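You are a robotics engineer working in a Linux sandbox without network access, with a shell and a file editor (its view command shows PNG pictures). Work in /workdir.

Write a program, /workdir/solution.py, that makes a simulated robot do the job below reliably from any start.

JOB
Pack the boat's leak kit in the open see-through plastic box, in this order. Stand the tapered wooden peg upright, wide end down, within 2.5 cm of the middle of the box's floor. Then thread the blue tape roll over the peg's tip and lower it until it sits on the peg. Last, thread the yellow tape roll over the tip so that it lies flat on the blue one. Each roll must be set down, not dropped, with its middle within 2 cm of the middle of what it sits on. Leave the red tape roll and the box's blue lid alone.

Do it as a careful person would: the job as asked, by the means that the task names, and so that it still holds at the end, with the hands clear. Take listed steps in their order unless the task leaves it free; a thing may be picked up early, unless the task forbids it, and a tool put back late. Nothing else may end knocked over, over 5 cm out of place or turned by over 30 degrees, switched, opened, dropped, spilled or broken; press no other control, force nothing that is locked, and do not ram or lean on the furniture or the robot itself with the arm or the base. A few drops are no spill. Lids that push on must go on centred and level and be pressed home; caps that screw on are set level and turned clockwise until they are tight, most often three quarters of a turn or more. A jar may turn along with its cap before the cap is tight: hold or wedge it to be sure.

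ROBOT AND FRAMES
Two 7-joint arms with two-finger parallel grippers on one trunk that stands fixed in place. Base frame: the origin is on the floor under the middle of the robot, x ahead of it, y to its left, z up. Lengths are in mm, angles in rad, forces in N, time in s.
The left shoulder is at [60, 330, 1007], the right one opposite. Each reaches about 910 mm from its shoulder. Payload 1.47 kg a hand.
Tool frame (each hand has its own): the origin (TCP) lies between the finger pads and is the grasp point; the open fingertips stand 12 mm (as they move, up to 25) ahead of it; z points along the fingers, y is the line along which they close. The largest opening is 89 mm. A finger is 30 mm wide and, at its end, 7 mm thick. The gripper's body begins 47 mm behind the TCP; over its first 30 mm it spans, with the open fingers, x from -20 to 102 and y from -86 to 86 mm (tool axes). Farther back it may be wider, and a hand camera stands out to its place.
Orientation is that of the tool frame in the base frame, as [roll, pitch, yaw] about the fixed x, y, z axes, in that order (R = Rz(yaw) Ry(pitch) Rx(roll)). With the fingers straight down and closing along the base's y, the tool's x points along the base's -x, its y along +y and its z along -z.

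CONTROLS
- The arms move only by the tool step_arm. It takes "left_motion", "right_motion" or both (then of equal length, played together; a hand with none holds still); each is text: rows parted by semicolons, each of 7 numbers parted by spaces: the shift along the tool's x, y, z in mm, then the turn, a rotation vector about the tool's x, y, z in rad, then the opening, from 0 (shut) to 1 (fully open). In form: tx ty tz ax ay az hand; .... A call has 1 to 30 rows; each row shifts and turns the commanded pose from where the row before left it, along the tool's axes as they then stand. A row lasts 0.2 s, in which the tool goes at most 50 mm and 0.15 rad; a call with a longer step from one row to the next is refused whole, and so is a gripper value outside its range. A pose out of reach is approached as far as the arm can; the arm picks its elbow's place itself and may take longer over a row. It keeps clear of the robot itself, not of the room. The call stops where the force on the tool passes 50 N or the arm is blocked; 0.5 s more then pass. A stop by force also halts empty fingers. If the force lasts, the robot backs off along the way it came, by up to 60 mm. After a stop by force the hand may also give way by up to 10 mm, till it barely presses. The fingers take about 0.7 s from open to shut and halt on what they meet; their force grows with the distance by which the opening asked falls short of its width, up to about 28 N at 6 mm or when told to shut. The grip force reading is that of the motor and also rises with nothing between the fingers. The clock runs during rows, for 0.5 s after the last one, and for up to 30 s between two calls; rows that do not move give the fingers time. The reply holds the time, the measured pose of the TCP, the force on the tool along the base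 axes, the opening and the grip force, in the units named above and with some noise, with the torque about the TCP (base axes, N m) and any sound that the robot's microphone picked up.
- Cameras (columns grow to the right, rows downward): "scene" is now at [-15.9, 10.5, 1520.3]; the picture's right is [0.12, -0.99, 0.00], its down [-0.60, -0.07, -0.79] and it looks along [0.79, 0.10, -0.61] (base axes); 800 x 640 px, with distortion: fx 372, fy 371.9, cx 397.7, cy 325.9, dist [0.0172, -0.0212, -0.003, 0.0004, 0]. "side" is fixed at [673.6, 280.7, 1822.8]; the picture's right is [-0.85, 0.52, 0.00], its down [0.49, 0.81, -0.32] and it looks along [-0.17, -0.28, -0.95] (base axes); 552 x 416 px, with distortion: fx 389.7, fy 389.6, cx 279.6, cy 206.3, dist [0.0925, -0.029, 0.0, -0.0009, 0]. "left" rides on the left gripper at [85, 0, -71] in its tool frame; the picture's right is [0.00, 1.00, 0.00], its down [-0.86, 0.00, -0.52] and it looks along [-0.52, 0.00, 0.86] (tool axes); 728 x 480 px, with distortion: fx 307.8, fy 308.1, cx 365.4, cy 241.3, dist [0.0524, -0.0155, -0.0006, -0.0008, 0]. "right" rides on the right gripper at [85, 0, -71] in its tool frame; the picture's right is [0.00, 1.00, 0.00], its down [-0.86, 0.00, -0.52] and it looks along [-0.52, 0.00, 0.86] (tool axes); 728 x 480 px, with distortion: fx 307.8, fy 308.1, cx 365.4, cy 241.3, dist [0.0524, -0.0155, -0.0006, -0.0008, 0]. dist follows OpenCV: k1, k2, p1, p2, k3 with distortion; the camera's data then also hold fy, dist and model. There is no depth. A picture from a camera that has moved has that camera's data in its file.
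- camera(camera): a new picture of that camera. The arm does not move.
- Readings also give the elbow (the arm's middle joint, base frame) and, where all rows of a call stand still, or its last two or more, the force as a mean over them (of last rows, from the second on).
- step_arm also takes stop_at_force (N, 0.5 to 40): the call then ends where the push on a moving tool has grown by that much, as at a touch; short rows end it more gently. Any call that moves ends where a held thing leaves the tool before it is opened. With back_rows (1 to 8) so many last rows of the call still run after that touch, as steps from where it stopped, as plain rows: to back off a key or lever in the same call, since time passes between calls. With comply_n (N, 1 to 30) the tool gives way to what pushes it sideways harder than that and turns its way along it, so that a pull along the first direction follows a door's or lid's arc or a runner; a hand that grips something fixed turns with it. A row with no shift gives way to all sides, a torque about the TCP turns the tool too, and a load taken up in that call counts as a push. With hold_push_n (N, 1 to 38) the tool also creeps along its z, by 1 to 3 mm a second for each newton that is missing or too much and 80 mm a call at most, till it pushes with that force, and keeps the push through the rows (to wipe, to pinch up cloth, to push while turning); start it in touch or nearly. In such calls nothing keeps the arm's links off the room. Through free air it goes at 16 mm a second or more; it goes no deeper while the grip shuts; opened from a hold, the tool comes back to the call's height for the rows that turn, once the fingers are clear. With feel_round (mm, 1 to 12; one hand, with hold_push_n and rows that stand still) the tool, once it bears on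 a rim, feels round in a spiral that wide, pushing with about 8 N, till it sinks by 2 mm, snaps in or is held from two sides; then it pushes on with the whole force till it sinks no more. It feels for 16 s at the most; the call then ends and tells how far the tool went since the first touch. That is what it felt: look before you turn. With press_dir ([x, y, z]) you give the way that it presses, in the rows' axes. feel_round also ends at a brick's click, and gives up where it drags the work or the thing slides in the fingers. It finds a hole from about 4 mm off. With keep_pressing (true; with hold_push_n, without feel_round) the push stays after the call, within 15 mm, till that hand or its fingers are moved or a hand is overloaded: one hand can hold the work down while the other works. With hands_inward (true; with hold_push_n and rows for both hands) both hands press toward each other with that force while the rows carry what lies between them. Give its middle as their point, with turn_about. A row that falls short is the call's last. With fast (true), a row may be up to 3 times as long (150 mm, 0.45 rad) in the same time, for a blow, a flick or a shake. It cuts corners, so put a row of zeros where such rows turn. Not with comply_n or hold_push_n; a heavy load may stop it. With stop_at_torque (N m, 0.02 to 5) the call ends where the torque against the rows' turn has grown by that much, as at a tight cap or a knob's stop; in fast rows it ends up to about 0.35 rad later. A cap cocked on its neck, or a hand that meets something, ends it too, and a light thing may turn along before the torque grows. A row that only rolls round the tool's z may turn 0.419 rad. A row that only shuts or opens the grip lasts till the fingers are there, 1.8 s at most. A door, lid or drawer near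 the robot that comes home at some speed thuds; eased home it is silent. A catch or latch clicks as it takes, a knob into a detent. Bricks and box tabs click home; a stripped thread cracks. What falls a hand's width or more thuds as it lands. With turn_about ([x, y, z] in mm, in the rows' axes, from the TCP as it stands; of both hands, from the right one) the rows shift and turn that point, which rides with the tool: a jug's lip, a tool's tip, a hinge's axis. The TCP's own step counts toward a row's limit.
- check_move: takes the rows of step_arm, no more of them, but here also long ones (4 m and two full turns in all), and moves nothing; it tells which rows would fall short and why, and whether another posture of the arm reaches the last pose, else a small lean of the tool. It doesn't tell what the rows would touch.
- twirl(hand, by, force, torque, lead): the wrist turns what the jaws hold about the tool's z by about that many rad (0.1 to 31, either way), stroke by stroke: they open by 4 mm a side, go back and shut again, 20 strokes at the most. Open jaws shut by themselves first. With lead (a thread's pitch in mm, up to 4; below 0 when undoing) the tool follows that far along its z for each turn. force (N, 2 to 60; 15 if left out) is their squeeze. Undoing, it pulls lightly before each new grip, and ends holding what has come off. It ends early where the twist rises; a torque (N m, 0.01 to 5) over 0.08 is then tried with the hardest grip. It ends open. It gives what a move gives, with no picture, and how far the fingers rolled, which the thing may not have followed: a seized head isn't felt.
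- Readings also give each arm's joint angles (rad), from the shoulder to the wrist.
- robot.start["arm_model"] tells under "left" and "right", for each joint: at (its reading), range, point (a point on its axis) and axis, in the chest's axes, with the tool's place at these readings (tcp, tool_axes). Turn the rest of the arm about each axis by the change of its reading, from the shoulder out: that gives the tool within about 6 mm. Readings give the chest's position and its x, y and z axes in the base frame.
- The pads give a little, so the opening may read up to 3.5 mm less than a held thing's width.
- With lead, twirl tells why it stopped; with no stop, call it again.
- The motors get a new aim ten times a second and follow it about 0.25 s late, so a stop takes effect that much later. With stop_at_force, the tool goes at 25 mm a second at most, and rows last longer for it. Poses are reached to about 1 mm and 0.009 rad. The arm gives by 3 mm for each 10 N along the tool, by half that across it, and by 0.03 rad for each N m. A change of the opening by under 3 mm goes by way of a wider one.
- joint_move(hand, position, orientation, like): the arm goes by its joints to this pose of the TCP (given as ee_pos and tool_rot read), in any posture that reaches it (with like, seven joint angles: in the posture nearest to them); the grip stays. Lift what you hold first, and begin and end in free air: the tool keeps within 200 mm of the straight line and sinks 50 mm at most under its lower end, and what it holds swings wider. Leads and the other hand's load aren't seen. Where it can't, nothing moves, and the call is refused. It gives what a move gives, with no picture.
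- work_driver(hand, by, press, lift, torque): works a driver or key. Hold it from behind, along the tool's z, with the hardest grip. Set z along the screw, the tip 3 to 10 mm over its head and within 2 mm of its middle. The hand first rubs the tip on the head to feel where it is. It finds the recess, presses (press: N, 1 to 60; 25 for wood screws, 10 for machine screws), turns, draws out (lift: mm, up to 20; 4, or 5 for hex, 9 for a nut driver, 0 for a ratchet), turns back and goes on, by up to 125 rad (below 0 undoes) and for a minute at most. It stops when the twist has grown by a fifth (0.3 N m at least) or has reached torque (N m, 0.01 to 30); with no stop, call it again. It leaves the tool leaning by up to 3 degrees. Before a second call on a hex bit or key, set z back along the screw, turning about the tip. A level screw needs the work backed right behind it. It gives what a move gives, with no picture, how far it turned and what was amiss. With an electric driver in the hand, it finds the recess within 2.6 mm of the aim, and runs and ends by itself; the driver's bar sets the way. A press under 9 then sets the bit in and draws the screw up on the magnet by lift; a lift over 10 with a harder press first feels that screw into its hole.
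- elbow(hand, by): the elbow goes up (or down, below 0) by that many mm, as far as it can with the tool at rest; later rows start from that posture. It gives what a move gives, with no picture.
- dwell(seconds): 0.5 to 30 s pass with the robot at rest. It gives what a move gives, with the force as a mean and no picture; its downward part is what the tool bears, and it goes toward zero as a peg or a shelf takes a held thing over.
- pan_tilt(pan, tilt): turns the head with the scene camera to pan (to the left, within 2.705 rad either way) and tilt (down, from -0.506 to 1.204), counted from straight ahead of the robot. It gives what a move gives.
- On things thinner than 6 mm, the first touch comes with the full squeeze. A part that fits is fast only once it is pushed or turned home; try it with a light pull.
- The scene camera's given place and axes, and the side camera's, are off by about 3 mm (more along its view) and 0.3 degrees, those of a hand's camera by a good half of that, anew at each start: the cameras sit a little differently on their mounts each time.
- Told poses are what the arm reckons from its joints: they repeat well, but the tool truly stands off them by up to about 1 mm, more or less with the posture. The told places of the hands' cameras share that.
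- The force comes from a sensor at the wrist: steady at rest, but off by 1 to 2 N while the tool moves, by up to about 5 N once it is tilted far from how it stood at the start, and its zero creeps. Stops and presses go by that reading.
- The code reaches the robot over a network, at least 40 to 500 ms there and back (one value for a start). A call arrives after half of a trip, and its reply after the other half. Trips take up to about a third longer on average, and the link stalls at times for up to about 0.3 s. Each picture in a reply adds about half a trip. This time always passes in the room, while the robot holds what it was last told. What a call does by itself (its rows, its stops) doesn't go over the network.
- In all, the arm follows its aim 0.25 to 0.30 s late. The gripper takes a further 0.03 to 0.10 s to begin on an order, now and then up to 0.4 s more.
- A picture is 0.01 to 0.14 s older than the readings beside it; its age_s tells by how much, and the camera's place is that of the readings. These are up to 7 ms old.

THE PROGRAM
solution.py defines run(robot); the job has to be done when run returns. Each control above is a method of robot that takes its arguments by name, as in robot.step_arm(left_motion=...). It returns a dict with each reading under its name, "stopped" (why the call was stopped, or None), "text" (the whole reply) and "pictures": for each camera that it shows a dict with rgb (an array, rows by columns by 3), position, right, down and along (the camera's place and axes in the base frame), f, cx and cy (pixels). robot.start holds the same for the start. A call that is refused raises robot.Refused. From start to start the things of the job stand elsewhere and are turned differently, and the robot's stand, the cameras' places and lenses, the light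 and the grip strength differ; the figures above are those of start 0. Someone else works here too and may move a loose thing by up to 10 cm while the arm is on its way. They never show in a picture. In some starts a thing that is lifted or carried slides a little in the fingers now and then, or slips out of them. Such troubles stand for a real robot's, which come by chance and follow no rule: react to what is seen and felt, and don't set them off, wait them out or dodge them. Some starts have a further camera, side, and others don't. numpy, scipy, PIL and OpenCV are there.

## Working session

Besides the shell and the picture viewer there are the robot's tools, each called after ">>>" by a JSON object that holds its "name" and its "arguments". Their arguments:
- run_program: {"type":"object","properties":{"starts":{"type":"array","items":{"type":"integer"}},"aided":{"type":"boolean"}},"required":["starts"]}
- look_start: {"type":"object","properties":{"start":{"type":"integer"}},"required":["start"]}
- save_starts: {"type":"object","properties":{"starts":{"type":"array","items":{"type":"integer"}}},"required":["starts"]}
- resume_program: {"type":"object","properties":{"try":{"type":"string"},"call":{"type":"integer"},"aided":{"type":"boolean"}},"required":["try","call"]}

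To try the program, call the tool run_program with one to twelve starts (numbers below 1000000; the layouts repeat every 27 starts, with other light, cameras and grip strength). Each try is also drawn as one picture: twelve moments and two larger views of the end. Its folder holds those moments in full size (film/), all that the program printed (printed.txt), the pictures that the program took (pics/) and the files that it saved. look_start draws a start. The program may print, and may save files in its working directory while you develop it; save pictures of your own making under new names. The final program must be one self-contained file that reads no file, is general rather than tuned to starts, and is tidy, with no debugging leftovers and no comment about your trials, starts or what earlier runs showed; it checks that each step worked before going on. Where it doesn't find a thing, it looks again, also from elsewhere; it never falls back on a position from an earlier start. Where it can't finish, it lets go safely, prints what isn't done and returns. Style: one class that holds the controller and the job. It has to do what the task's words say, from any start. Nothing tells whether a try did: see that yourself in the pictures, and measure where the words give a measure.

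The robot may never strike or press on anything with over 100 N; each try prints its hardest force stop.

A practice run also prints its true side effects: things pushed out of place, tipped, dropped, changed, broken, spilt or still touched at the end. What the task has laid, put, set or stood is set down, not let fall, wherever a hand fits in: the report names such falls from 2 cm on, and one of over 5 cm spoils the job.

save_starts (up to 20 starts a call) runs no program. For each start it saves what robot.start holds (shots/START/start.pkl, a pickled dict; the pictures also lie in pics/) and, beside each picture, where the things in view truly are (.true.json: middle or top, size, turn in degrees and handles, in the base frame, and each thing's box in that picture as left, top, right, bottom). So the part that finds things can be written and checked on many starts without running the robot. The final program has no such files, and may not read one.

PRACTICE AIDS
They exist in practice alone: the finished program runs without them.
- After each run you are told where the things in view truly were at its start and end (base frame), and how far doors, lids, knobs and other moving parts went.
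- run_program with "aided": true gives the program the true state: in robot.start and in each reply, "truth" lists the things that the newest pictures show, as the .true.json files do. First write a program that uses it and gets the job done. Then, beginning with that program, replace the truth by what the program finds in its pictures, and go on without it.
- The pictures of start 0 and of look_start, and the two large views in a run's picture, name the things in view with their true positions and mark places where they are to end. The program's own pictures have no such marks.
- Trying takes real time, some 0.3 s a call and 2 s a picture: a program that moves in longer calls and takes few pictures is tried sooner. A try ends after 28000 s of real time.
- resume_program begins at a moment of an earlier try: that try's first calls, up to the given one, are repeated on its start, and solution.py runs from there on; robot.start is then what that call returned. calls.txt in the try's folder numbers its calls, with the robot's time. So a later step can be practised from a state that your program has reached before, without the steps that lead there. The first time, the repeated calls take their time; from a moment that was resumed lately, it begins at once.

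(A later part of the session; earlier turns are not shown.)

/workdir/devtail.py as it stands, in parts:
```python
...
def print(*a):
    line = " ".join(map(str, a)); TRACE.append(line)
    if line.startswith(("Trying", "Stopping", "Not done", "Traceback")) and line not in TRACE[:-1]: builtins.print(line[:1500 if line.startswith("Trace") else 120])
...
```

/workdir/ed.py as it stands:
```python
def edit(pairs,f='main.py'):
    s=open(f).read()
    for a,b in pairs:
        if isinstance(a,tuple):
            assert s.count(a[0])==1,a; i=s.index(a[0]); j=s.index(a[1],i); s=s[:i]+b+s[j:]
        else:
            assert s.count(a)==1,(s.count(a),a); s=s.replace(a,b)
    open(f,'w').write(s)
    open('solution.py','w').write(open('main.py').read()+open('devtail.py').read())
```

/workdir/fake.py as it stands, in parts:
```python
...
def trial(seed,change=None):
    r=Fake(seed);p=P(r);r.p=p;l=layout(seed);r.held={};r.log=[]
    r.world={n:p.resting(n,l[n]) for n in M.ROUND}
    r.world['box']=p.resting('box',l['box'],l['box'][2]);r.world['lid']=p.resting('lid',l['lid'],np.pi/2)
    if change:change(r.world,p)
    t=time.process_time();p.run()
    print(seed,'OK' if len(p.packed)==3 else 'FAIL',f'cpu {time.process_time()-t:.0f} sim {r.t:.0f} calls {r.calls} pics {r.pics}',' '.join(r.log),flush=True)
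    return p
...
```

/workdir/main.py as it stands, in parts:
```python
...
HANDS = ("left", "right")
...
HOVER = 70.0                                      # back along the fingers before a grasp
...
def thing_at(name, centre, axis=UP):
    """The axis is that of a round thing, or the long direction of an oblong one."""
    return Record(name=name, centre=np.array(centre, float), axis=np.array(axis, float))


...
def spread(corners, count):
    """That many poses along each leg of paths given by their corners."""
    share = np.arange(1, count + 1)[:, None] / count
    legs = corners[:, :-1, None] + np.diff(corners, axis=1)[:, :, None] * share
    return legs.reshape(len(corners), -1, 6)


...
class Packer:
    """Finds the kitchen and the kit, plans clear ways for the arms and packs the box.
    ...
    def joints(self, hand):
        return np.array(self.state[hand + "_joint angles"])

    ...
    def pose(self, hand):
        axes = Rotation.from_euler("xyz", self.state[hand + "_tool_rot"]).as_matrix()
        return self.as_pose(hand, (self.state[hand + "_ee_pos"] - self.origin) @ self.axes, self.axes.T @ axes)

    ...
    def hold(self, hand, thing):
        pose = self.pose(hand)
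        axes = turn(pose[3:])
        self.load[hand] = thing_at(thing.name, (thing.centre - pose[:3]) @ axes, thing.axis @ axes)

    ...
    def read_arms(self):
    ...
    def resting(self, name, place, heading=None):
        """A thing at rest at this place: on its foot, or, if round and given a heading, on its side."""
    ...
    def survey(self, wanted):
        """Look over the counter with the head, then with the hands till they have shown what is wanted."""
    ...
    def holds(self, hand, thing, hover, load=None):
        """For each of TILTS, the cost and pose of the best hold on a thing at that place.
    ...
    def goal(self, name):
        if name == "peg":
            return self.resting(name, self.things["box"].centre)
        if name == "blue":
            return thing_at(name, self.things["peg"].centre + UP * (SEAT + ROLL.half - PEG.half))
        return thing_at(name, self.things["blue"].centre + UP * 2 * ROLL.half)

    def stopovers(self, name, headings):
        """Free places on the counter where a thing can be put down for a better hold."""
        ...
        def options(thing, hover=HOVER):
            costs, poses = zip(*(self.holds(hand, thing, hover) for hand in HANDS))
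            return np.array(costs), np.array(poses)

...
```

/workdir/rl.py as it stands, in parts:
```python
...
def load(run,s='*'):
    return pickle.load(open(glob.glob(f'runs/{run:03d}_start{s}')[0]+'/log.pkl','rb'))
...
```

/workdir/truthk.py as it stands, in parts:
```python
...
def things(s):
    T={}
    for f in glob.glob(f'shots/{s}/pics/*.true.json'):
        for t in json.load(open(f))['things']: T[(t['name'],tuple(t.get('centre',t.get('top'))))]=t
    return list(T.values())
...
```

```bash
cd /workdir && grep -v "^  #\|^detect" runs/014_start2413/trace.txt | cut -c1-200; ls runs/013_start2413/pics | grep png | tr '\n' ' '
```

```text
match_kitchen(<>) -> True [ 567.35 -348.93  910.  ] 0.0010 [2.5s]
route(left, [-191.47  623.96  226.9    -0.17    0.      0.  ]) -> [array([-191.47,  623.96,  226.9 ,   -0.17,    0.  ,    0.  ])]  [0.0s]
route(right, [-192.26   75.1   226.9     0.17    0.      0.  ]) -> [array([-192.26,   75.1 ,  226.9 ,    0.17,    0.  ,    0.  ])]  [0.0s]
route(right, [-90.  110.  210.    0.1   0.9   0. ]) -> [array([-90. , 110. , 210. ,   0.1,   0.9,   0. ])]  [0.0s]
match_corner(<>) -> None [ 565.85 -346.93  910.  ] 0.0010 [0.0s]
plan(peg) -> <plan right [125.44 261.45  61.68   0.52   0.7   -0.  ] None>  [1.9s]
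route(right, [ 86.47 238.95 115.3    0.52   0.7   -0.  ]) -> [array([ 86.47, 238.95, 115.3 ,   0.52,   0.7 ,  -0.  ])]  [0.0s]
hold(right, <peg [131.7 264.3  37.5] [0. 0. 1.] m0.63 p0.70>) -> None <peg [131.7 264.3  37.5] [0. 0. 1.] m0.00 p0.00><peg [-10.9   0.5  22.1] [ 0.64  0.   -0.77] m0.00 p0.00> [0.0s]
placing(right, <peg [76.1 63.1 41.5] [0. 0. 1.] m0.00 p0.00>) -> [76.63 68.78 65.5  -1.57  0.69 -0.  ]  [0.0s]
route(right, [ 76.63  68.78 161.5   -1.57   0.69  -0.  ]) -> [[ 75.36 230.85 105.9   -0.09   0.7    0.  ] [ 72.   192.25 194.94  -0.52   0.7   -0.  ] [ 85.84 114.82 174.4   -1.37   0.69  -0.  ] [ 76.6
hold(right, <peg [ 77.4  63.  138.1] [-0.  0.  1.] m0.89 p0.96>) -> None <peg [ 77.4  63.  138.1] [-0.  0.  1.] m0.00 p0.00><peg [-11.3  -1.3  21.8] [ 0.64  0.   -0.77] m0.00 p0.00> [0.0s]
placing(right, <peg [76.1 63.1 41.5] [0. 0. 1.] m0.00 p0.00>) -> [74.81 68.27 65.5  -1.57  0.69 -0.  ]  [0.0s]
route(right, [ 74.81  68.27 156.5   -1.57   0.69  -0.  ]) -> [array([ 74.81,  68.27, 156.5 ,  -1.57,   0.69,  -0.  ])]  [0.0s]
hold(right, <peg [ 76.6  63.7 133. ] [-0. -0.  1.] m0.88 p0.97>) -> None <peg [ 76.6  63.7 133. ] [-0. -0.  1.] m0.00 p0.00><peg [-11.2  -1.6  21.9] [ 0.64  0.   -0.77] m0.00 p0.00> [0.0s]
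lower(right, [74.51 68.37 65.5  -1.57  0.69 -0.  ]) -> 0.30104316391468444  [0.0s]
see_stack(<>, ['peg']) -> True  [0.0s]
inspect(right, peg) -> None <peg [75.7 62.8 41.5] [0. 0. 1.] m0.00 p0.00> [0.2s]
plan(blue) -> <plan left [176.48 604.09  28.76  -0.17   0.79  -0.  ] <blue [ 60. 440.   9.] [0. 0. 1.] m0.00 p0.00>>  [6.7s]
route(right, [-192.26   75.1   226.9     0.17    0.      0.  ]) -> [[ -12.52   69.97  174.55   -1.26    0.62   -0.  ] [ -48.18   83.51  192.     -0.74    0.33   -0.  ] [-115.29   56.65  204.59   -0.26
route(left, [127.74 612.68  78.26  -0.17   0.79  -0.  ]) -> [array([127.74, 612.68,  78.26,  -0.17,   0.79,  -0.  ])]  [0.0s]
plan(blue) -> <plan left [211.49 620.27  28.76  -0.17   0.79  -0.  ] None>  [1.7s]
route(left, [162.75 628.86  78.26  -0.17   0.79  -0.  ]) -> [array([162.75, 628.86,  78.26,  -0.17,   0.79,  -0.  ])]  [0.0s]
route(left, [183.4  654.41  78.26  -0.52   0.79  -0.  ]) -> [array([183.4 , 654.41,  78.26,  -0.52,   0.79,  -0.  ])]  [0.0s]
hold(left, <blue [232.2 626.3   9. ] [0. 0. 1.] m0.83 p0.85>) -> None <blue [232.2 626.3   9. ] [ 0. -0.  1.] m0.00 p0.00><blue [-8.6 -0.2 19.2] [ 0.71 -0.   -0.7 ] m0.00 p0.00> [0.0s]
placing(left, <blue [75.7 62.8 51. ] [0. 0. 1.] m0.00 p0.00>) -> [72.93 69.88 70.6  -1.22  0.79  0.  ]  [0.0s]
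route(left, [ 49.48 134.37 128.6   -1.22   0.79   0.  ]) -> [[ 84.1  468.67  81.77  -0.6    0.78   0.  ] [ 54.89 370.19  83.09  -0.61   0.78   0.  ] [ 55.   239.75 124.47  -0.49   0.79   0.  ] [ 49.48
hold(left, <blue [ 50.3 128.1 109.2] [-0.  0.  1.] m0.85 p0.96>) -> None <blue [ 50.3 128.1 109.2] [-0.  0.  1.] m0.00 p0.00><blue [-9.   0.2 18.7] [ 0.71 -0.   -0.7 ] m0.00 p0.00> [0.0s]
see_stack(<>, ['peg']) -> True <peg [75.9 61.5 41.5] [0. 0. 1.] m0.00 p0.00> [0.0s]
placing(left, <blue [75.9 61.5 51. ] [0. 0. 1.] m0.00 p0.00>) -> [72.54 67.57 70.6  -1.05  0.79  0.  ]  [0.0s]
route(left, [ 72.54  67.57 123.6   -1.05   0.79   0.  ]) -> [array([ 72.54,  67.57, 123.6 ,  -1.05,   0.79,   0.  ])]  [0.0s]
hold(left, <blue [ 76.4  61.5 104.1] [-0. -0.  1.] m0.75 p0.92>) -> None <blue [ 76.4  61.5 104.1] [-0. -0.  1.] m0.00 p0.00><blue [-8.8  0.4 19. ] [ 0.71 -0.   -0.7 ] m0.00 p0.00> [0.0s]
lower(left, [72.53 67.97 70.6  -1.05  0.79  0.  ]) -> 0.6040500229252928  [0.0s]
see_stack(<>, ['peg', 'blue']) -> True <peg [75.6 61.7 41.5] [0. 0. 1.] m0.00 p0.00> [0.1s]
inspect(left, blue) -> None <blue [75.6 61.7 51. ] [0. 0. 1.] m0.00 p0.00> [0.2s]
plan(yellow) -> <plan left [274.53 593.3   28.76  -0.17   0.79  -0.  ] None>  [2.0s]
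route(left, [225.79 601.9   78.26  -0.17   0.79  -0.  ]) -> [[ 36.89 229.47 105.58  -0.75   0.71  -0.  ] [ 55.   365.45 109.03  -0.55   0.93  -0.  ] [ 93.33 424.94 108.66  -0.36   0.83  -0.  ] [225.79
hold(left, <yellow [281.9 592.2   9. ] [0. 0. 1.] m1.00 p1.00>) -> None <yellow [281.9 592.2   9. ] [ 0. -0.  1.] m0.00 p0.00><yellow [-10.6   0.6  18.7] [ 0.71  0.   -0.7 ] m0.00 p0.00> [0.0s]
placing(left, <yellow [75.6 61.7 69. ] [0. 0. 1.] m0.00 p0.00>) -> [73.28 67.   89.7  -1.04  0.79 -0.  ]  [0.0s]
route(left, [ 38.93 126.14 129.7   -1.04   0.79  -0.  ]) -> [[ 72.86 452.04  70.    -0.39   0.79   0.  ] [ 55.   359.7   82.18  -0.61   0.79   0.  ] [ 55.   242.92  80.99  -0.83   0.79  -0.  ] [ 38.93
hold(left, <yellow [ 39.9 121.3 108.7] [0.01 0.   1.  ] m0.90 p0.99>) -> None <yellow [ 39.9 121.3 108.7] [0.01 0.   1.  ] m0.00 p0.00><yellow [-10.8   0.4  18.5] [ 0.71  0.   -0.7 ] m0.00 p0.00> [0.0
see_stack(<>, ['peg', 'blue']) -> True <blue [75.6 62.5 51. ] [0. 0. 1.] m0.00 p0.00> [0.1s]
placing(left, <yellow [75.6 62.5 69. ] [0. 0. 1.] m0.00 p0.00>) -> [73.26 67.5  89.7  -1.04  0.79 -0.  ]  [0.0s]
route(left, [ 73.26  67.5  124.7   -1.04   0.79  -0.  ]) -> [array([ 73.26,  67.5 , 124.7 ,  -1.04,   0.79,  -0.  ])]  [0.0s]
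hold(left, <yellow [ 74.8  62.7 104.7] [-0. -0.  1.] m0.86 p0.97>) -> None <yellow [ 74.8  62.7 104.7] [-0. -0.  1.] m0.00 p0.00><yellow [-11.2   1.1  18.1] [ 0.71  0.   -0.7 ] m0.00 p0.00> [0.0s]
lower(left, [74.16 67.38 89.7  -1.04  0.79 -0.  ]) -> -0.5957762917508376  [0.0s]
see_stack(<>, ['peg', 'blue', 'yellow']) -> True <blue [76.9 63.8 51. ] [0. 0. 1.] m0.00 p0.00> [0.1s]
inspect(left, yellow) -> None <yellow [76.9 63.8 69. ] [0. 0. 1.] m0.00 p0.00> [0.3s]
route(left, [-191.47  623.96  226.9    -0.17    0.      0.  ]) -> [[   7.42  207.04  150.55   -0.83    0.59   -0.01] [ -58.87  346.01  176.     -0.61    0.39   -0.  ] [-125.17  484.99  201.45   -0.39 
frame [ 565.85 -346.93  910.  ] [1. 0. 0.]
000_left.png 000_right.png 000_scene.png 000_side.png 006_scene.png 008_right.png 011_right.png 015_right.png 018_scene.png 021_right.png 023_right.png 033_right.png 037_left.png 041_left.png 046_left.png 060_right.png 064_right.png 067_scene.png 071_right.png 073_right.png 082_right.png 086_left.png 090_left.png 094_left.png 106_left.png 110_left.png 113_scene.png 115_left.png 126_right.png 130_scene.png 132_left.png 134_left.png 138_left.png 142_left.png 153_left.png 156_left.png 159_left.png 162_scene.png 164_left.png 175_right.png 178_scene.png 180_left.png 182_left.png 186_left.png 190_left.png 201_right.png 204_right.png 207_scene.png 210_right.png 212_right.png 220_right.png 
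```

```bash
cd /workdir && grep camera runs/013_start2413/calls.txt | sed -n '20,30p'; cat > solution.py <<'E'
import pickle
def run(robot):
    pickle.dump(robot.start, open("start.pkl","wb"))
    print({k:v for k,v in robot.start.items() if 'joint' in k or 'ee_pos' in k or 'rot' in k or 'elbow' in k})
E
```

```text
74 188.4 s camera
84 209.9 s camera
87 216.0 s camera
90 219.6 s camera
92 222.6 s camera
102 241.4 s camera
105 246.3 s camera
107 250.1 s camera
109 258.6 s camera
112 265.0 s camera
116 271.0 s camera
```

>>> {"name": "resume_program", "arguments": {"try": "013_start2413", "call": 90, "aided": true}}

```text
start 2413: the program ran to its end; ended at 220 s after 0 calls; force stops 0; side effects: tape roll is still touched; picture: runs/015_start2413/film.png
truly, at the start (base frame, mm): softwood bung middle [698.0, -83.0, 947.0], turned -31.0 degrees; blue box top [643.0, -285.0, 914.0], turned 179.0 degrees; insulating tape roll middle [748.0, 254.0, 919.0], turned 73.0 degrees; insulating tape roll middle [846.0, 244.0, 919.0], turned -75.0 degrees; upper basket key middle [736.0, -165.0, 1180.0], slid to -0.0 (shut 0.0, open 3.0); insulating tape roll middle [630.0, 250.0, 919.0], turned -90.0 degrees; lower basket key middle [736.0, -165.0, 1070.0], slid to -0.0 (shut 0.0, open 3.0); food box middle [643.0, -285.0, 944.0], turned 179.0 degrees; air fryer heat dial middle [724.0, -165.0, 985.0], turned to 140.0 degrees (shut 0.0, open 210.0)
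truly, at the end (base frame, mm): softwood bung middle [638.0, -284.0, 951.0], turned -152.0 degrees; blue box top [643.0, -285.0, 914.0], turned 179.0 degrees; insulating tape roll middle [638.0, -284.0, 962.0], turned -63.0 degrees; insulating tape roll middle [623.0, 93.0, 939.0], turned -85.0 degrees; insulating tape roll middle [630.0, 250.0, 919.0], turned -90.0 degrees; lower air fryer drawer middle [810.0, -28.0, 995.0], slid to 0.0 (shut 0.0, open 220.0); air fryer heat dial middle [724.0, -165.0, 985.0], turned to 140.0 degrees (shut 0.0, open 210.0); lower basket key middle [736.0, -165.0, 1070.0], slid to -0.0 (shut 0.0, open 3.0); upper air fryer drawer middle [810.0, -28.0, 1179.0], slid to 0.0 (shut 0.0, open 220.0); food box middle [643.0, -285.0, 944.0], turned 179.0 degrees; lid middle [700.0, 430.0, 915.0], turned -90.0 degrees; upper basket key middle [736.0, -165.0, 1180.0], slid to -0.0 (shut 0.0, open 3.0); dry goods drawer middle [769.0, 173.0, 598.0], slid to 0.0 (shut 0.0, open 450.0); air fryer middle [917.0, -60.0, 1102.0], turned -90.0 degrees; bowl middle [670.0, -235.0, 703.0], turned -108.0 degrees; bowl middle [670.0, -235.0, 681.0], turned -94.0 degrees
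truly, parts that move: upper basket key slides from 0 (shut) to 3 (open) mm: -0 at the start, -0 to -0 on the way, -0 at the end; lower basket key slides from 0 (shut) to 3 (open) mm: -0 at the start, -0 to -0 on the way, -0 at the end; air fryer heat dial turns from 0 (shut) to 210 (open) degrees: 140 at the start, 140 to 140 on the way, 140 at the end; microwave door turns from 0 (shut) to 100 (open) degrees: 0 at the start, 0 to 0 on the way, 0 at the end; upper air fryer drawer slides from 0 (shut) to 220 (open) mm: 0 at the start, 0 to 0 on the way, 0 at the end; lower air fryer drawer slides from 0 (shut) to 220 (open) mm: 0 at the start, 0 to 0 on the way, 0 at the end; microwave turntable turns from 0 (shut) to 90 (open) degrees: 0 at the start, 0 to 0 on the way, 0 at the end; mug cupboard door turns from 0 (shut) to 100 (open) degrees: 0 at the start, 0 to 0 on the way, 0 at the end
{'left_ee_pos': [618.8, 97.2, 958.9], 'left_tool_rot': [-3.141, -0.789, -0.613], 'left_joint angles': [2.215, -0.606, -1.859, 2.131, -1.299, 0.209, 0.672], 'left_elbow': [208.0, 443.0, 1240.1], 'right_ee_pos': [373.2, -272.0, 1136.4], 'right_tool_rot': [-3.138, -0.005, 0.176], 'right_joint angles': [2.513, 0.628, -2.625, 2.016, 0.302, 1.681, -0.339], 'right_elbow': [-34.0, -229.0, 1271.1]}
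```

```bash
cd /workdir && cp main.py solution.py && ls runs/015_start2413 && cat > t_room.py <<'E'
import pickle,numpy as np,main as M
np.set_printoptions(precision=2,suppress=True,linewidth=200)
log=pickle.load(open('runs/014_start2413/log.pkl','rb'))
class R: start=log[0][2]
p=M.Packer(R)
mem=[pickle.loads(k['memory']) for n,k,r in log if n=='camera'][-1]
_,p.origin,p.axes,p.opening,p.load,p.things,p.packed=mem
p.read_arms()
p.state=pickle.load(open('runs/015_start2413/start.pkl','rb'))
p.things.pop('yellow',None);p.packed=['peg','blue']
p.things['peg']=p.resting('peg',[73,62.5]);p.things['blue']=p.goal('blue')
p.hold('left',M.thing_at('yellow',(np.array([623,93,939])-p.origin)@p.axes))
print(p.pose('left'),p.load['left'])
f0,g0=M.follow,M.Packer.gaps
def follow(arm,j,paths):
    r=f0(arm,j,paths)
    if len(paths)>1: follow.s=r[1];follow.p=paths
    return r
def gaps(s,*a,**k):
    gaps.g=g0(s,*a,**k);return gaps.g
M.follow=follow;M.Packer.gaps=gaps
print(p.holds('left',p.goal('yellow'),0,p.load['left']))
for path,s,g in zip(follow.p,follow.s,gaps.g):
    if -2<path[-1,3]<0.2: print(np.degrees(path[-1,3]).round(),s[14:],g)
E
python t_room.py
```

```text
calls.txt
film
film.png
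pics
printed.txt
solution.py
start.pkl
[ 53.4  444.08  48.9   -0.61   0.79   0.  ] namespace(name='yellow', centre=array([-10.  ,   1.03,  18.17]), axis=array([ 0.71, -0.  , -0.7 ]))
(array([1279.29]), array([[70.96, 68.08, 88.9 , -1.05,  0.79,  0.  ]]))
-0.0 [1442.43 1455.5  1441.24 1451.31 1444.39 1454.24 1450.92] [-32.68 -32.68 -32.68 -32.68 -41.81 -49.38 -54.17]
10.0 [1501.36 1509.19 1503.88 1507.5  1508.29 1512.28 1515.18] [-24.55 -24.55 -24.55 -24.55 -24.55 -24.55 -24.55]
-110.0 [1230.71 1424.11 1230.48 1424.01 1230.11 1420.71 1227.37] [-5.06 -5.06 -5.06 -5.06 -5.06 -5.06 -5.06]
-100.0 [1201.4  1392.61 1194.76 1390.28 1192.35 1385.75 1189.82] [13.38 13.38 13.38 13.38 13.38 13.38 13.38]
-90.0 [1154.58 1354.71 1154.85 1354.65 1156.03 1351.49 1188.68] [33.   33.   33.   33.   33.72 33.72 33.72]
-80.0 [1206.76 1324.92 1162.57 1342.93 1138.29 1335.55 1164.17] [28.42 25.11 28.42 28.1  36.9  29.65 36.9 ]
-70.0 [1224.75 1282.58 1215.55 1288.57 1211.33 1302.45 1202.23] [25.35 25.35 25.35 25.35 33.91 33.31 33.91]
-60.0 [1235.77 1273.34 1231.69 1273.05 1232.56 1279.23 1234.39] [22.83 22.83 22.83 22.83 28.73 28.73 28.73]
-50.0 [1249.75 1282.36 1244.6  1280.48 1244.12 1284.95 1245.75] [19.61 19.61 19.61 19.61 24.45 24.45 24.45]
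-40.0 [1267.35 1304.81 1258.77 1304.42 1254.93 1311.19 1252.16] [17.1  17.1  17.1  17.1  18.19 15.3  13.21]
-30.0 [1288.91 1340.61 1273.71 1345.09 1263.31 1354.4  1256.08] [ -4.88  -4.88  -4.88  -4.88 -10.47 -14.54 -16.8 ]
-20.0 [1328.98 1371.88 1316.09 1374.11 1309.11 1382.   1305.47] [-28.48 -28.48 -28.48 -28.48 -36.78 -43.4  -47.41]
-10.0 [1383.54 1408.91 1377.57 1406.5  1377.59 1411.04 1381.22] [-40.85 -40.85 -40.85 -40.85 -52.25 -63.34 -73.14]
```

```bash
cd /workdir && cat >> t_room.py <<'E'
arm=p.arms['left'];print(arm.limits.T)
fw=M.forward
def forward(a,j):
    r=fw(a,j);print(j[0],r[0][0]);return r
M.forward=forward
k=np.argmin(abs(follow.p[:,-1,3]+1.05))
f0(arm,p.joints('left'),follow.p[k:k+1])
print('fine')
f0(arm,p.joints('left'),M.spread(np.array([[p.pose('left'),follow.p[k,14]]]),40))
E
python t_room.py | tail -68
```

```text
-20.0 [1328.98 1371.88 1316.09 1374.11 1309.11 1382.   1305.47] [-28.48 -28.48 -28.48 -28.48 -36.78 -43.4  -47.41]
-10.0 [1383.54 1408.91 1377.57 1406.5  1377.59 1411.04 1381.22] [-40.85 -40.85 -40.85 -40.85 -52.25 -63.34 -73.14]
[[-2.97 -1.94 -2.97  0.55 -2.97 -1.2  -2.97]
 [ 2.97  1.98  2.97  2.95  2.97  3.03  2.97]]
[ 2.21 -0.61 -1.86  2.13 -1.3   0.21  0.67] [ 53.36 444.38  48.32]
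[ 2.31 -0.63 -1.88  2.08 -1.3   0.24  0.67] [ 53.72 412.4   51.77]
[ 2.41 -0.66 -1.9   2.02 -1.29  0.28  0.66] [ 55.15 381.09  54.69]
[ 2.5  -0.7  -1.92  1.96 -1.28  0.32  0.64] [ 56.57 349.81  57.86]
[ 2.6  -0.75 -1.93  1.89 -1.27  0.36  0.62] [ 57.99 318.55  61.01]
[ 2.69 -0.79 -1.94  1.81 -1.26  0.4   0.58] [ 59.41 287.3   64.16]
[ 2.78 -0.84 -1.96  1.73 -1.25  0.44  0.54] [ 60.82 256.08  67.31]
[ 2.88 -0.89 -1.96  1.63 -1.23  0.48  0.49] [ 62.21 224.89  70.42]
[ 2.97 -0.94 -1.97  1.53 -1.21  0.53  0.44] [ 63.58 193.73  73.49]
[ 2.97 -1.   -1.97  1.41 -1.19  0.57  0.37] [112.26 220.49  76.47]
[ 2.97 -1.05 -1.96  1.31 -1.18  0.61  0.32] [150.43 245.77  80.27]
[ 2.97 -1.09 -1.94  1.23 -1.19  0.65  0.28] [178.03 266.73  84.08]
[ 2.97 -1.13 -1.92  1.15 -1.2   0.69  0.24] [201.39 287.25  87.54]
[ 2.97 -1.12 -1.89  1.21 -1.23  0.69  0.27] [177.15 262.29  89.16]
[ 2.97 -1.16 -1.87  1.14 -1.24  0.72  0.25] [201.65 285.05  87.7 ]
[ 2.97 -1.15 -1.85  1.2  -1.27  0.71  0.28] [175.39 258.46  89.08]
[ 2.97 -1.18 -1.84  1.13 -1.28  0.74  0.25] [202.13 283.68  87.65]
[ 2.97 -1.17 -1.82  1.2  -1.31  0.73  0.28] [173.6  255.13  88.97]
[ 2.97 -1.2  -1.81  1.12 -1.31  0.76  0.25] [202.83 282.99  87.58]
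[ 2.97 -1.18 -1.78  1.18 -1.32  0.77  0.27] [174.08 255.81 100.35]
[ 2.97 -1.19 -1.76  1.09 -1.31  0.81  0.23] [205.15 288.46 110.91]
[ 2.97 -1.17 -1.73  1.16 -1.32  0.82  0.26] [173.25 258.17 123.42]
fine
[ 2.21 -0.61 -1.86  2.13 -1.3   0.21  0.67] [ 53.36 444.38  48.32]
[ 2.24 -0.61 -1.86  2.12 -1.3   0.22  0.67] [ 53.72 434.65  49.88]
[ 2.27 -0.62 -1.87  2.1  -1.3   0.23  0.67] [ 54.17 425.25  50.84]
[ 2.3  -0.63 -1.88  2.08 -1.29  0.24  0.67] [ 54.61 415.85  51.84]
[ 2.33 -0.64 -1.88  2.07 -1.29  0.25  0.67] [ 55.05 406.45  52.83]
[ 2.36 -0.65 -1.89  2.05 -1.29  0.26  0.66] [ 55.48 397.06  53.83]
[ 2.39 -0.66 -1.89  2.03 -1.29  0.28  0.66] [ 55.92 387.66  54.82]
[ 2.42 -0.67 -1.9   2.01 -1.29  0.29  0.66] [ 56.36 378.26  55.82]
[ 2.44 -0.68 -1.9   2.   -1.29  0.3   0.65] [ 56.8  368.86  56.81]
[ 2.47 -0.69 -1.91  1.98 -1.28  0.31  0.65] [ 57.23 359.46  57.81]
[ 2.5  -0.71 -1.91  1.96 -1.28  0.32  0.64] [ 57.67 350.06  58.8 ]
[ 2.53 -0.72 -1.92  1.94 -1.28  0.33  0.63] [ 58.11 340.66  59.8 ]
[ 2.56 -0.73 -1.92  1.91 -1.28  0.35  0.62] [ 58.55 331.27  60.79]
[ 2.59 -0.74 -1.93  1.89 -1.27  0.36  0.62] [ 58.99 321.87  61.79]
[ 2.61 -0.76 -1.93  1.87 -1.27  0.37  0.61] [ 59.42 312.47  62.78]
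[ 2.64 -0.77 -1.94  1.85 -1.27  0.38  0.6 ] [ 59.86 303.07  63.78]
[ 2.67 -0.78 -1.94  1.82 -1.26  0.39  0.59] [ 60.3  293.68  64.77]
[ 2.7  -0.8  -1.94  1.8  -1.26  0.41  0.57] [ 60.74 284.28  65.77]
[ 2.73 -0.81 -1.95  1.77 -1.25  0.42  0.56] [ 61.17 274.88  66.76]
[ 2.76 -0.83 -1.95  1.75 -1.25  0.43  0.55] [ 61.61 265.48  67.75]
[ 2.78 -0.84 -1.95  1.72 -1.25  0.44  0.54] [ 62.05 256.09  68.75]
[ 2.81 -0.86 -1.96  1.7  -1.24  0.45  0.52] [ 62.48 246.69  69.74]
[ 2.84 -0.87 -1.96  1.67 -1.24  0.47  0.51] [ 62.92 237.3   70.74]
[ 2.87 -0.89 -1.96  1.64 -1.23  0.48  0.49] [ 63.36 227.9   71.73]
[ 2.9  -0.9  -1.96  1.61 -1.23  0.49  0.48] [ 63.79 218.51  72.72]
[ 2.93 -0.92 -1.97  1.58 -1.22  0.51  0.46] [ 64.23 209.11  73.71]
[ 2.95 -0.94 -1.97  1.54 -1.22  0.52  0.44] [ 64.67 199.72  74.7 ]
[ 2.97 -0.95 -1.97  1.51 -1.21  0.53  0.43] [ 69.64 195.69  75.7 ]
[ 2.97 -0.97 -1.97  1.48 -1.2   0.55  0.41] [ 84.1  203.25  76.68]
[ 2.97 -0.99 -1.97  1.45 -1.2   0.56  0.39] [ 96.92 210.09  77.68]
[ 2.97 -1.01 -1.96  1.41 -1.21  0.58  0.38] [108.45 216.35  78.68]
[ 2.97 -1.02 -1.95  1.38 -1.21  0.59  0.36] [119.06 222.24  79.68]
[ 2.97 -1.04 -1.94  1.36 -1.22  0.61  0.35] [128.96 227.91  80.68]
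[ 2.97 -1.06 -1.93  1.33 -1.22  0.63  0.34] [138.29 233.45  81.68]
[ 2.97 -1.08 -1.91  1.3  -1.23  0.64  0.33] [147.14 238.95  82.68]
[ 2.97 -1.1  -1.9   1.27 -1.24  0.66  0.31] [155.57 244.45  83.68]
[ 2.97 -1.12 -1.88  1.25 -1.25  0.68  0.3 ] [163.62 249.99  84.68]
[ 2.97 -1.14 -1.87  1.22 -1.27  0.7   0.29] [171.32 255.6   85.68]
[ 2.97 -1.15 -1.85  1.2  -1.28  0.71  0.28] [178.68 261.26  86.68]
[ 2.97 -1.17 -1.83  1.17 -1.29  0.73  0.27] [185.72 266.99  87.69]
[ 2.97 -1.19 -1.82  1.15 -1.3   0.75  0.26] [192.43 272.76  88.69]
```

```bash
cd /workdir && python - <<'E'
from ed import edit
edit([
("        self.taken = {}\n","        self.taken = {}\n        self.setbacks = np.zeros(len(HANDS))\n"),
("        ways = [(None, options(self.goal(name), 0)[0])]\n","        ways = [(None, options(self.goal(name), 0)[0] + SETBACK * self.setbacks[:, None])]\n"),
("CENTRED = 16.0 ","SETBACK = 10.0                                    # cost for each load that a hand has had to put back\nCENTRED = 16.0 "),
("""        for hand in [hand for hand in HANDS if self.load[hand]]:
""","""        for hand in [hand for hand in HANDS if self.load[hand]]:
            self.setbacks[HANDS.index(hand)] += 1
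"""),
])
E
cat > stage_lie.py <<'E'

# ======================= practice staging: lay the peg gently on its side, forget it, go on
_step = Packer.take_step
def staged(self, in_doubt):
    if getattr(self, "was_staged", False): return _step(self, in_doubt)
    self.was_staged = True
    if "peg" not in self.things or "box" not in self.things: self.survey(["peg", "box"])
    rng = np.random.default_rng(int(abs(self.robot.start["left_ee_pos"][0]) * 10))
    headings = rng.uniform(-np.pi, np.pi, 6)
    def plan(name):
        o = lambda t: [np.array(x) for x in zip(*(self.holds(h, t, HOVER) for h in HANDS))]
        costs, grasps = o(self.things[name])
        for heading in headings:
            ways = [(s, o(s)[0]) for s in self.stopovers(name, [heading])]
            s, later = min(ways, key=lambda w: (costs + w[1]).min())
            if (costs + later).min() < 30:
                side, tilt = np.unravel_index((costs + later).argmin(), costs.shape)
                return Record(hand=HANDS[side], grasp=grasps[side, tilt], later=later[side], stopover=s)
        raise LookupError("cannot stage")
    self.plan = plan
    try: _step(self, False)
    finally: del self.plan
    print("Trying staged", self.things["peg"].centre, self.things["peg"].axis)
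    del self.things["peg"]
    raise RuntimeError("staged: the peg lies on its side")
Packer.take_step = staged
E
cat > t_stage.py <<'E'
import sys,main as M
exec(open(sys.argv[1]).read(),vars(M))
from fake import *
for s in map(int,sys.argv[2:]): trial(s)
E
(OMP_NUM_THREADS=1 timeout 500 python t_stage.py stage_lie.py 0 3 6 9 > /tmp/a.txt 2>&1 &  OMP_NUM_THREADS=1 timeout 500 python t_stage.py stage_lie.py 12 15 18 21 > /tmp/b.txt 2>&1; wait); cut -c1-330 /tmp/a.txt /tmp/b.txt
```

```text
Trying staged [ 60.   500.    14.03] [-0.31 -0.94 -0.13]
Trying again: staged: the peg lies on its side
0 OK cpu 23 sim 207 calls 96 pics 33 L pick peg h-20 t60 put [ 60. 500.  14.] h-102 t-37; L pick peg h-108 t-38 put [ 60. 420.  37.] h-20 t60; R pick peg h37 t35 put [ 62. 113.  41.] h0 t35; R pick blue h30 t40 put [ 62. 113.  51.] h0 t40; L pick yellow h-10 t45 put [ 60. 440.   9.] h-10 t45; R pick yellow h43 t45 put [ 62. 113.
Trying again: the hand has no room to set the peg down
3 OK cpu 15 sim 153 calls 77 pics 28 L pick peg h-20 t80 put [ 60. 340.  37.] h-20 t80; R pick peg h3 t35 put [ 71. 173.  41.] h10 t35; L pick blue h-0 t45 put [ 60. 420.   9.] h-20 t45; R pick blue h38 t40 put [ 71. 173.  51.] h10 t40; R pick yellow h20 t45 put [ 71. 173.  69.] h20 t45;
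Trying again: the hand has no room to set the peg down
6 OK cpu 24 sim 176 calls 91 pics 31 L pick peg h-50 t45 put [ 85. 520.  37.] h-10 t45; L pick peg h-5 t45 put [ 85. 400.  37.] h-20 t45; R pick peg h12 t35 put [ 80. 108.  41.] h0 t35; R pick blue h50 t40 put [ 80. 108.  51.] h-0 t40; L pick yellow h30 t45 put [ 60. 440.   9.] h-30 t45; R pick yellow h40 t45 put [ 80. 108.  69.
Trying again: the hand has no room to set the peg down
9 OK cpu 19 sim 160 calls 79 pics 29 L pick peg h-30 t65 put [ 85. 480.  37.] h-20 t65; R pick peg h41 t35 put [ 80. 108.  41.] h0 t35; R pick blue h40 t40 put [ 80. 108.  51.] h-0 t40; L pick yellow h-10 t45 put [ 60. 440.   9.] h-20 t45; R pick yellow h42 t45 put [ 80. 108.  69.] h0 t45;
Trying staged [ 60.   520.    14.03] [ 0.07  0.99 -0.13]
Trying again: staged: the peg lies on its side
12 OK cpu 23 sim 211 calls 96 pics 33 L pick peg h-60 t65 put [ 60. 520.  14.] h81 t-32; L pick peg h86 t-33 put [ 60. 440.  37.] h-20 t65; R pick peg h36 t35 put [ 80. 108.  41.] h-0 t35; R pick blue h40 t45 put [ 80. 108.  51.] h0 t45; L pick yellow h-50 t55 put [200. 560.   9.] h-40 t55; R pick yellow h27 t45 put [ 80. 108.  
Trying staged [ 60.   360.    14.04] [-0.96  0.26 -0.13]
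Trying again: staged: the peg lies on its side
15 OK cpu 21 sim 198 calls 83 pics 28 L pick peg h-10 t45 put [ 60. 360.  14.] h-195 t-53; R pick peg h165 t-58 put [ 80. 108.  41.] h0 t40; R pick blue h200 t-30 put [ 80. 108.  51.] h170 t-30; L pick yellow h-0 t45 put [ 60. 440.   9.] h-10 t45; R pick yellow h47 t45 put [ 80. 108.  69.] h10 t45;
Trying staged [ 60.   300.    14.04] [-0.68  0.72 -0.13]
Trying again: staged: the peg lies on its side
18 OK cpu 22 sim 182 calls 79 pics 28 R pick peg h-10 t55 put [ 60. 300.  14.] h133 t-43; R pick peg h133 t-38 put [ 60. 460.  37.] h60 t60; R pick peg h46 t35 put [ 57. 148.  41.] h0 t35; R pick blue h-30 t45 put [ 57. 148.  51.] h-0 t45; R pick yellow h30 t60 put [ 57. 148.  69.] h10 t60;
Trying staged [ 60.   460.    14.04] [ 0.27  0.95 -0.13]
Trying again: staged: the peg lies on its side
21 OK cpu 19 sim 186 calls 80 pics 29 L pick peg h-80 t70 put [ 60. 460.  14.] h74 t-28; L pick peg h79 t-32 put [ 60. 260.  37.] h-60 t65; R pick peg h-42 t45 put [ 80. 108.  41.] h-20 t45; R pick blue h-10 t50 put [ 80. 108.  51.] h-0 t50; R pick yellow h-0 t45 put [ 80. 108.  69.] h-20 t45;
```

```bash
cd /workdir && cat main.py devtail.py stage_lie.py > solution.py && python -c "import solution"
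```

```text
(no output)
```

>>> {"name": "run_program", "arguments": {"starts": [0,12,15,18,21], "aided": true}}

```text
start 0: the program ran to its end; ended at 301 s after 124 calls; force stops 0; side effects: none; picture: runs/016_start0/film.png
truly, at the start (base frame, mm): softwood bung middle [644.0, 46.0, 947.0], turned 79.0 degrees; blue box top [627.0, -185.0, 914.0], turned 93.0 degrees; insulating tape roll middle [700.0, 214.0, 919.0], turned 77.0 degrees; insulating tape roll middle [807.0, 229.0, 919.0], turned -2.0 degrees; food box middle [627.0, -185.0, 944.0], turned 93.0 degrees; upper basket key middle [736.0, -115.0, 1180.0], slid to -0.0 (shut 0.0, open 3.0); lower basket key middle [736.0, -115.0, 1070.0], slid to -0.0 (shut 0.0, open 3.0); air fryer heat dial middle [724.0, -115.0, 985.0], turned to 140.0 degrees (shut 0.0, open 210.0); insulating tape roll middle [630.0, 300.0, 919.0], turned -90.0 degrees; upper air fryer drawer middle [810.0, 22.0, 1179.0], slid to 0.0 (shut 0.0, open 220.0)
truly, at the end (base frame, mm): softwood bung middle [629.0, -183.0, 951.0], turned 67.0 degrees; blue box top [627.0, -185.0, 914.0], turned 93.0 degrees; insulating tape roll middle [630.0, -183.0, 961.0], turned 46.0 degrees; insulating tape roll middle [629.0, -183.0, 979.0], turned -48.0 degrees; food box middle [627.0, -185.0, 944.0], turned 93.0 degrees; insulating tape roll middle [630.0, 300.0, 919.0], turned -90.0 degrees; upper basket key middle [736.0, -115.0, 1180.0], slid to -0.0 (shut 0.0, open 3.0); lower basket key middle [736.0, -115.0, 1070.0], slid to -0.0 (shut 0.0, open 3.0); microwave door middle [658.0, -544.0, 1222.0], turned to 0.0 degrees (shut 0.0, open 100.0); air fryer heat dial middle [724.0, -115.0, 985.0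], turned to 140.0 degrees (shut 0.0, open 210.0); lid middle [700.0, 480.0, 915.0], turned -90.0 degrees
truly, parts that move: upper basket key slides from 0 (shut) to 3 (open) mm: -0 at the start, -0 to -0 on the way, -0 at the end; lower basket key slides from 0 (shut) to 3 (open) mm: -0 at the start, -0 to -0 on the way, -0 at the end; air fryer heat dial turns from 0 (shut) to 210 (open) degrees: 140 at the start, 140 to 140 on the way, 140 at the end; upper air fryer drawer slides from 0 (shut) to 220 (open) mm: 0 at the start, 0 to 0 on the way, 0 at the end; microwave door turns from 0 (shut) to 100 (open) degrees: 0 at the start, 0 to 0 on the way, 0 at the end; lower air fryer drawer slides from 0 (shut) to 220 (open) mm: 0 at the start, 0 to 0 on the way, 0 at the end; dry goods drawer slides from 0 (shut) to 450 (open) mm: 0 at the start, 0 to 0 on the way, 0 at the end; mug cupboard door turns from 0 (shut) to 100 (open) degrees: 0 at the start, 0 to 0 on the way, 0 at the end
Trying again: the hand has no room to set the peg down

start 12: the program ran to its end; ended at 36 s after 10 calls; force stops 0; side effects: none; picture: runs/016_start12/film.png
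truly, at the start (base frame, mm): softwood bung middle [571.0, -89.0, 947.0], turned 77.0 degrees; blue box top [595.0, -240.0, 914.0], turned -90.0 degrees; insulating tape roll middle [691.0, 267.0, 919.0], turned 155.0 degrees; insulating tape roll middle [802.0, 181.0, 919.0], turned -68.0 degrees; upper basket key middle [686.0, -165.0, 1180.0], slid to -0.0 (shut 0.0, open 3.0); lower basket key middle [686.0, -165.0, 1070.0], slid to -0.0 (shut 0.0, open 3.0); insulating tape roll middle [580.0, 250.0, 919.0], turned -90.0 degrees; food box middle [595.0, -240.0, 944.0], turned -90.0 degrees; air fryer heat dial middle [674.0, -165.0, 985.0], turned to 140.0 degrees (shut 0.0, open 210.0); upper air fryer drawer middle [760.0, -28.0, 1179.0], slid to 0.0 (shut 0.0, open 220.0); lower air fryer drawer middle [760.0, -28.0, 995.0], slid to 0.0 (shut 0.0, open 220.0)
truly, at the end (base frame, mm): softwood bung middle [645.0, -91.0, 947.0], turned 78.0 degrees; blue box top [595.0, -240.0, 914.0], turned -90.0 degrees; insulating tape roll middle [691.0, 267.0, 919.0], turned 155.0 degrees; insulating tape roll middle [802.0, 181.0, 919.0], turned -68.0 degrees; insulating tape roll middle [580.0, 250.0, 919.0], turned -90.0 degrees; food box middle [595.0, -240.0, 944.0], turned -90.0 degrees; upper basket key middle [686.0, -165.0, 1180.0], slid to -0.0 (shut 0.0, open 3.0); lower basket key middle [686.0, -165.0, 1070.0], slid to -0.0 (shut 0.0, open 3.0); air fryer heat dial middle [674.0, -165.0, 985.0], turned to 140.0 degrees (shut 0.0, open 210.0); lid middle [650.0, 430.0, 915.0], turned -90.0 degrees; microwave door middle [608.0, -594.0, 1222.0], turned to 0.0 degrees (shut 0.0, open 100.0)
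truly, parts that move: upper basket key slides from 0 (shut) to 3 (open) mm: -0 at the start, -0 to -0 on the way, -0 at the end; lower basket key slides from 0 (shut) to 3 (open) mm: -0 at the start, -0 to -0 on the way, -0 at the end; air fryer heat dial turns from 0 (shut) to 210 (open) degrees: 140 at the start, 140 to 140 on the way, 140 at the end; upper air fryer drawer slides from 0 (shut) to 220 (open) mm: 0 at the start, 0 to 0 on the way, 0 at the end; lower air fryer drawer slides from 0 (shut) to 220 (open) mm: 0 at the start, 0 to 0 on the way, 0 at the end; microwave door turns from 0 (shut) to 100 (open) degrees: 0 at the start, 0 to 0 on the way, 0 at the end
Stopping: cannot stage
Not done: stand the peg in the middle of the box
Not done: seat the blue roll on the peg
Not done: lay the yellow roll on the blue one

start 15: the program ran to its end; ended at 234 s after 79 calls; force stops 0; side effects: bung tipped; picture: runs/016_start15/film.png
truly, at the start (base frame, mm): softwood bung middle [769.0, 269.0, 947.0], turned 22.0 degrees; blue box top [645.0, -140.0, 914.0], turned -90.0 degrees; insulating tape roll middle [670.0, 47.0, 919.0], turned -36.0 degrees; insulating tape roll middle [791.0, 368.0, 919.0], turned -51.0 degrees; upper basket key middle [736.0, -65.0, 1180.0], slid to -0.0 (shut 0.0, open 3.0); lower basket key middle [736.0, -65.0, 1070.0], slid to -0.0 (shut 0.0, open 3.0); food box middle [645.0, -140.0, 944.0], turned -90.0 degrees; air fryer heat dial middle [724.0, -65.0, 985.0], turned to 140.0 degrees (shut 0.0, open 210.0); upper air fryer drawer middle [810.0, 72.0, 1179.0], slid to 0.0 (shut 0.0, open 220.0); lower air fryer drawer middle [810.0, 72.0, 995.0], slid to 0.0 (shut 0.0, open 220.0);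 potato middle [863.0, -10.0, 1327.0], turned -60.0 degrees
truly, at the end (base frame, mm): softwood bung middle [640.0, 107.0, 925.0], turned -89.0 degrees; blue box top [645.0, -140.0, 914.0], turned -90.0 degrees; insulating tape roll middle [670.0, 47.0, 919.0], turned -36.0 degrees; insulating tape roll middle [791.0, 368.0, 919.0], turned -51.0 degrees; insulating tape roll middle [630.0, 350.0, 919.0], turned -90.0 degrees; food box middle [645.0, -140.0, 944.0], turned -90.0 degrees; microwave door middle [658.0, -494.0, 1222.0], turned to 0.0 degrees (shut 0.0, open 100.0); upper basket key middle [736.0, -65.0, 1180.0], slid to -0.0 (shut 0.0, open 3.0); lower basket key middle [736.0, -65.0, 1070.0], slid to -0.0 (shut 0.0, open 3.0); air fryer heat dial middle [724.0, -65.0, 985.0], turned to 140.0 degrees (shut 0.0, open 210.0); lid middle [700.0, 530.0, 915.0], turned -90.0 degrees; mug cupboard door middle [594.0, -550.0, 874.0], turned to 0.0 degrees (shut 0.0, open 100.0)
truly, parts that move: upper basket key slides from 0 (shut) to 3 (open) mm: -0 at the start, -0 to -0 on the way, -0 at the end; lower basket key slides from 0 (shut) to 3 (open) mm: -0 at the start, -0 to -0 on the way, -0 at the end; air fryer heat dial turns from 0 (shut) to 210 (open) degrees: 140 at the start, 140 to 140 on the way, 140 at the end; upper air fryer drawer slides from 0 (shut) to 220 (open) mm: 0 at the start, 0 to 0 on the way, 0 at the end; lower air fryer drawer slides from 0 (shut) to 220 (open) mm: 0 at the start, 0 to 0 on the way, 0 at the end; microwave door turns from 0 (shut) to 100 (open) degrees: 0 at the start, 0 to 0 on the way, 0 at the end; mug cupboard door turns from 0 (shut) to 100 (open) degrees: 0 at the start, 0 to 0 on the way, 0 at the end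; dry goods drawer slides from 0 (shut) to 450 (open) mm: 0 at the start, 0 to 0 on the way, 0 at the end
Trying staged [ 59.52 360.62  23.97] [-0.96  0.26 -0.14]
Trying again: staged: the peg lies on its side
Trying again: the peg is not between the fingers
Trying again: the peg slipped out of the fingers
Not done: stand the peg in the middle of the box
Not done: seat the blue roll on the peg
Not done: lay the yellow roll on the blue one

start 18: the program ran to its end; ended at 34 s after 9 calls; force stops 0; side effects: none; picture: runs/016_start18/film.png
truly, at the start (base frame, mm): softwood bung middle [739.0, -162.0, 947.0], turned -164.0 degrees; blue box top [622.0, -100.0, 914.0], turned -93.0 degrees; insulating tape roll middle [673.0, 113.0, 919.0], turned 31.0 degrees; insulating tape roll middle [726.0, 272.0, 919.0], turned -7.0 degrees; food box middle [622.0, -100.0, 944.0], turned -93.0 degrees; upper basket key middle [736.0, -65.0, 1180.0], slid to -0.0 (shut 0.0, open 3.0); lower basket key middle [736.0, -65.0, 1070.0], slid to -0.0 (shut 0.0, open 3.0); insulating tape roll middle [630.0, 350.0, 919.0], turned -90.0 degrees; microwave door middle [658.0, -494.0, 1222.0], turned to 0.0 degrees (shut 0.0, open 100.0); upper air fryer drawer middle [810.0, 72.0, 1179.0], slid to 0.0 (shut 0.0, open 220.0)
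truly, at the end (base frame, mm): softwood bung middle [838.0, -156.0, 947.0], turned -163.0 degrees; blue box top [622.0, -100.0, 914.0], turned -93.0 degrees; insulating tape roll middle [673.0, 113.0, 919.0], turned 31.0 degrees; insulating tape roll middle [726.0, 272.0, 919.0], turned -7.0 degrees; insulating tape roll middle [630.0, 350.0, 919.0], turned -90.0 degrees; food box middle [622.0, -100.0, 944.0], turned -93.0 degrees; microwave door middle [658.0, -494.0, 1222.0], turned to 0.0 degrees (shut 0.0, open 100.0); upper basket key middle [736.0, -65.0, 1180.0], slid to -0.0 (shut 0.0, open 3.0); lower basket key middle [736.0, -65.0, 1070.0], slid to -0.0 (shut 0.0, open 3.0); air fryer heat dial middle [724.0, -65.0, 985.0], turned to 140.0 degrees (shut 0.0, open 210.0); lid middle [700.0, 530.0, 915.0], turned -90.0 degrees; mug cupboard door middle [594.0, -550.0, 874.0], turned to 0.0 degrees (shut 0.0, open 100.0)
truly, parts that move: upper basket key slides from 0 (shut) to 3 (open) mm: -0 at the start, -0 to -0 on the way, -0 at the end; lower basket key slides from 0 (shut) to 3 (open) mm: -0 at the start, -0 to -0 on the way, -0 at the end; microwave door turns from 0 (shut) to 100 (open) degrees: 0 at the start, 0 to 0 on the way, 0 at the end; upper air fryer drawer slides from 0 (shut) to 220 (open) mm: 0 at the start, 0 to 0 on the way, 0 at the end; air fryer heat dial turns from 0 (shut) to 210 (open) degrees: 140 at the start, 140 to 140 on the way, 140 at the end; mug cupboard door turns from 0 (shut) to 100 (open) degrees: 0 at the start, 0 to 0 on the way, 0 at the end; lower air fryer drawer slides from 0 (shut) to 220 (open) mm: 0 at the start, 0 to 0 on the way, 0 at the end
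Stopping: cannot stage
Not done: stand the peg in the middle of the box
Not done: seat the blue roll on the peg
Not done: lay the yellow roll on the blue one

start 21: the program ran to its end; ended at 63 s after 21 calls; force stops 0; side effects: bung tipped; tape roll is still touched; bung is still touched; picture: runs/016_start21/film.png
truly, at the start (base frame, mm): softwood bung middle [720.0, 261.0, 947.0], turned 23.0 degrees; blue box top [873.0, -102.0, 914.0], turned -45.0 degrees; insulating tape roll middle [709.0, 53.0, 919.0], turned -67.0 degrees; insulating tape roll middle [636.0, 279.0, 919.0], turned -146.0 degrees; insulating tape roll middle [516.0, 234.0, 919.0], turned -45.0 degrees; lid middle [438.0, 410.0, 915.0], turned -45.0 degrees
truly, at the end (base frame, mm): softwood bung middle [609.0, 137.0, 968.0], turned -130.0 degrees; blue box top [873.0, -102.0, 914.0], turned -45.0 degrees; insulating tape roll middle [709.0, 53.0, 919.0], turned -67.0 degrees; insulating tape roll middle [636.0, 279.0, 919.0], turned -146.0 degrees; insulating tape roll middle [517.0, 233.0, 919.0], turned -44.0 degrees; lower air fryer drawer middle [840.0, 165.0, 995.0], slid to 0.0 (shut 0.0, open 220.0); lid middle [438.0, 410.0, 915.0], turned -45.0 degrees; air fryer heat dial middle [876.0, 7.0, 985.0], turned to 140.0 degrees (shut 0.0, open 210.0); upper air fryer drawer middle [840.0, 165.0, 1179.0], slid to 0.0 (shut 0.0, open 220.0); lower basket key middle [885.0, 15.0, 1070.0], slid to -0.0 (shut 0.0, open 3.0); food box middle [873.0, -102.0, 944.0], turned -45.0 degrees; upper basket key middle [885.0, 15.0, 1180.0], slid to -0.0 (shut 0.0, open 3.0); dry goods drawer middle [669.0, 278.0, 598.0], slid to 0.0 (shut 0.0, open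 450.0); air fryer middle [938.0, 217.0, 1102.0], turned -45.0 degrees
truly, parts that move: lower basket key slides from 0 (shut) to 3 (open) mm: -0 at the start, -0 to -0 on the way, -0 at the end; upper basket key slides from 0 (shut) to 3 (open) mm: -0 at the start, -0 to -0 on the way, -0 at the end; air fryer heat dial turns from 0 (shut) to 210 (open) degrees: 140 at the start, 140 to 140 on the way, 140 at the end; upper air fryer drawer slides from 0 (shut) to 220 (open) mm: 0 at the start, 0 to 0 on the way, 0 at the end; lower air fryer drawer slides from 0 (shut) to 220 (open) mm: 0 at the start, 0 to 0 on the way, 0 at the end; dry goods drawer slides from 0 (shut) to 450 (open) mm: 0 at the start, 0 to 0 on the way, 0 at the end
Trying again: the left arm did not get there (None)
Trying again: the left arm has no clear way
Not done: stand the peg in the middle of the box
Not done: seat the blue roll on the peg
Not done: lay the yellow roll on the blue one
```

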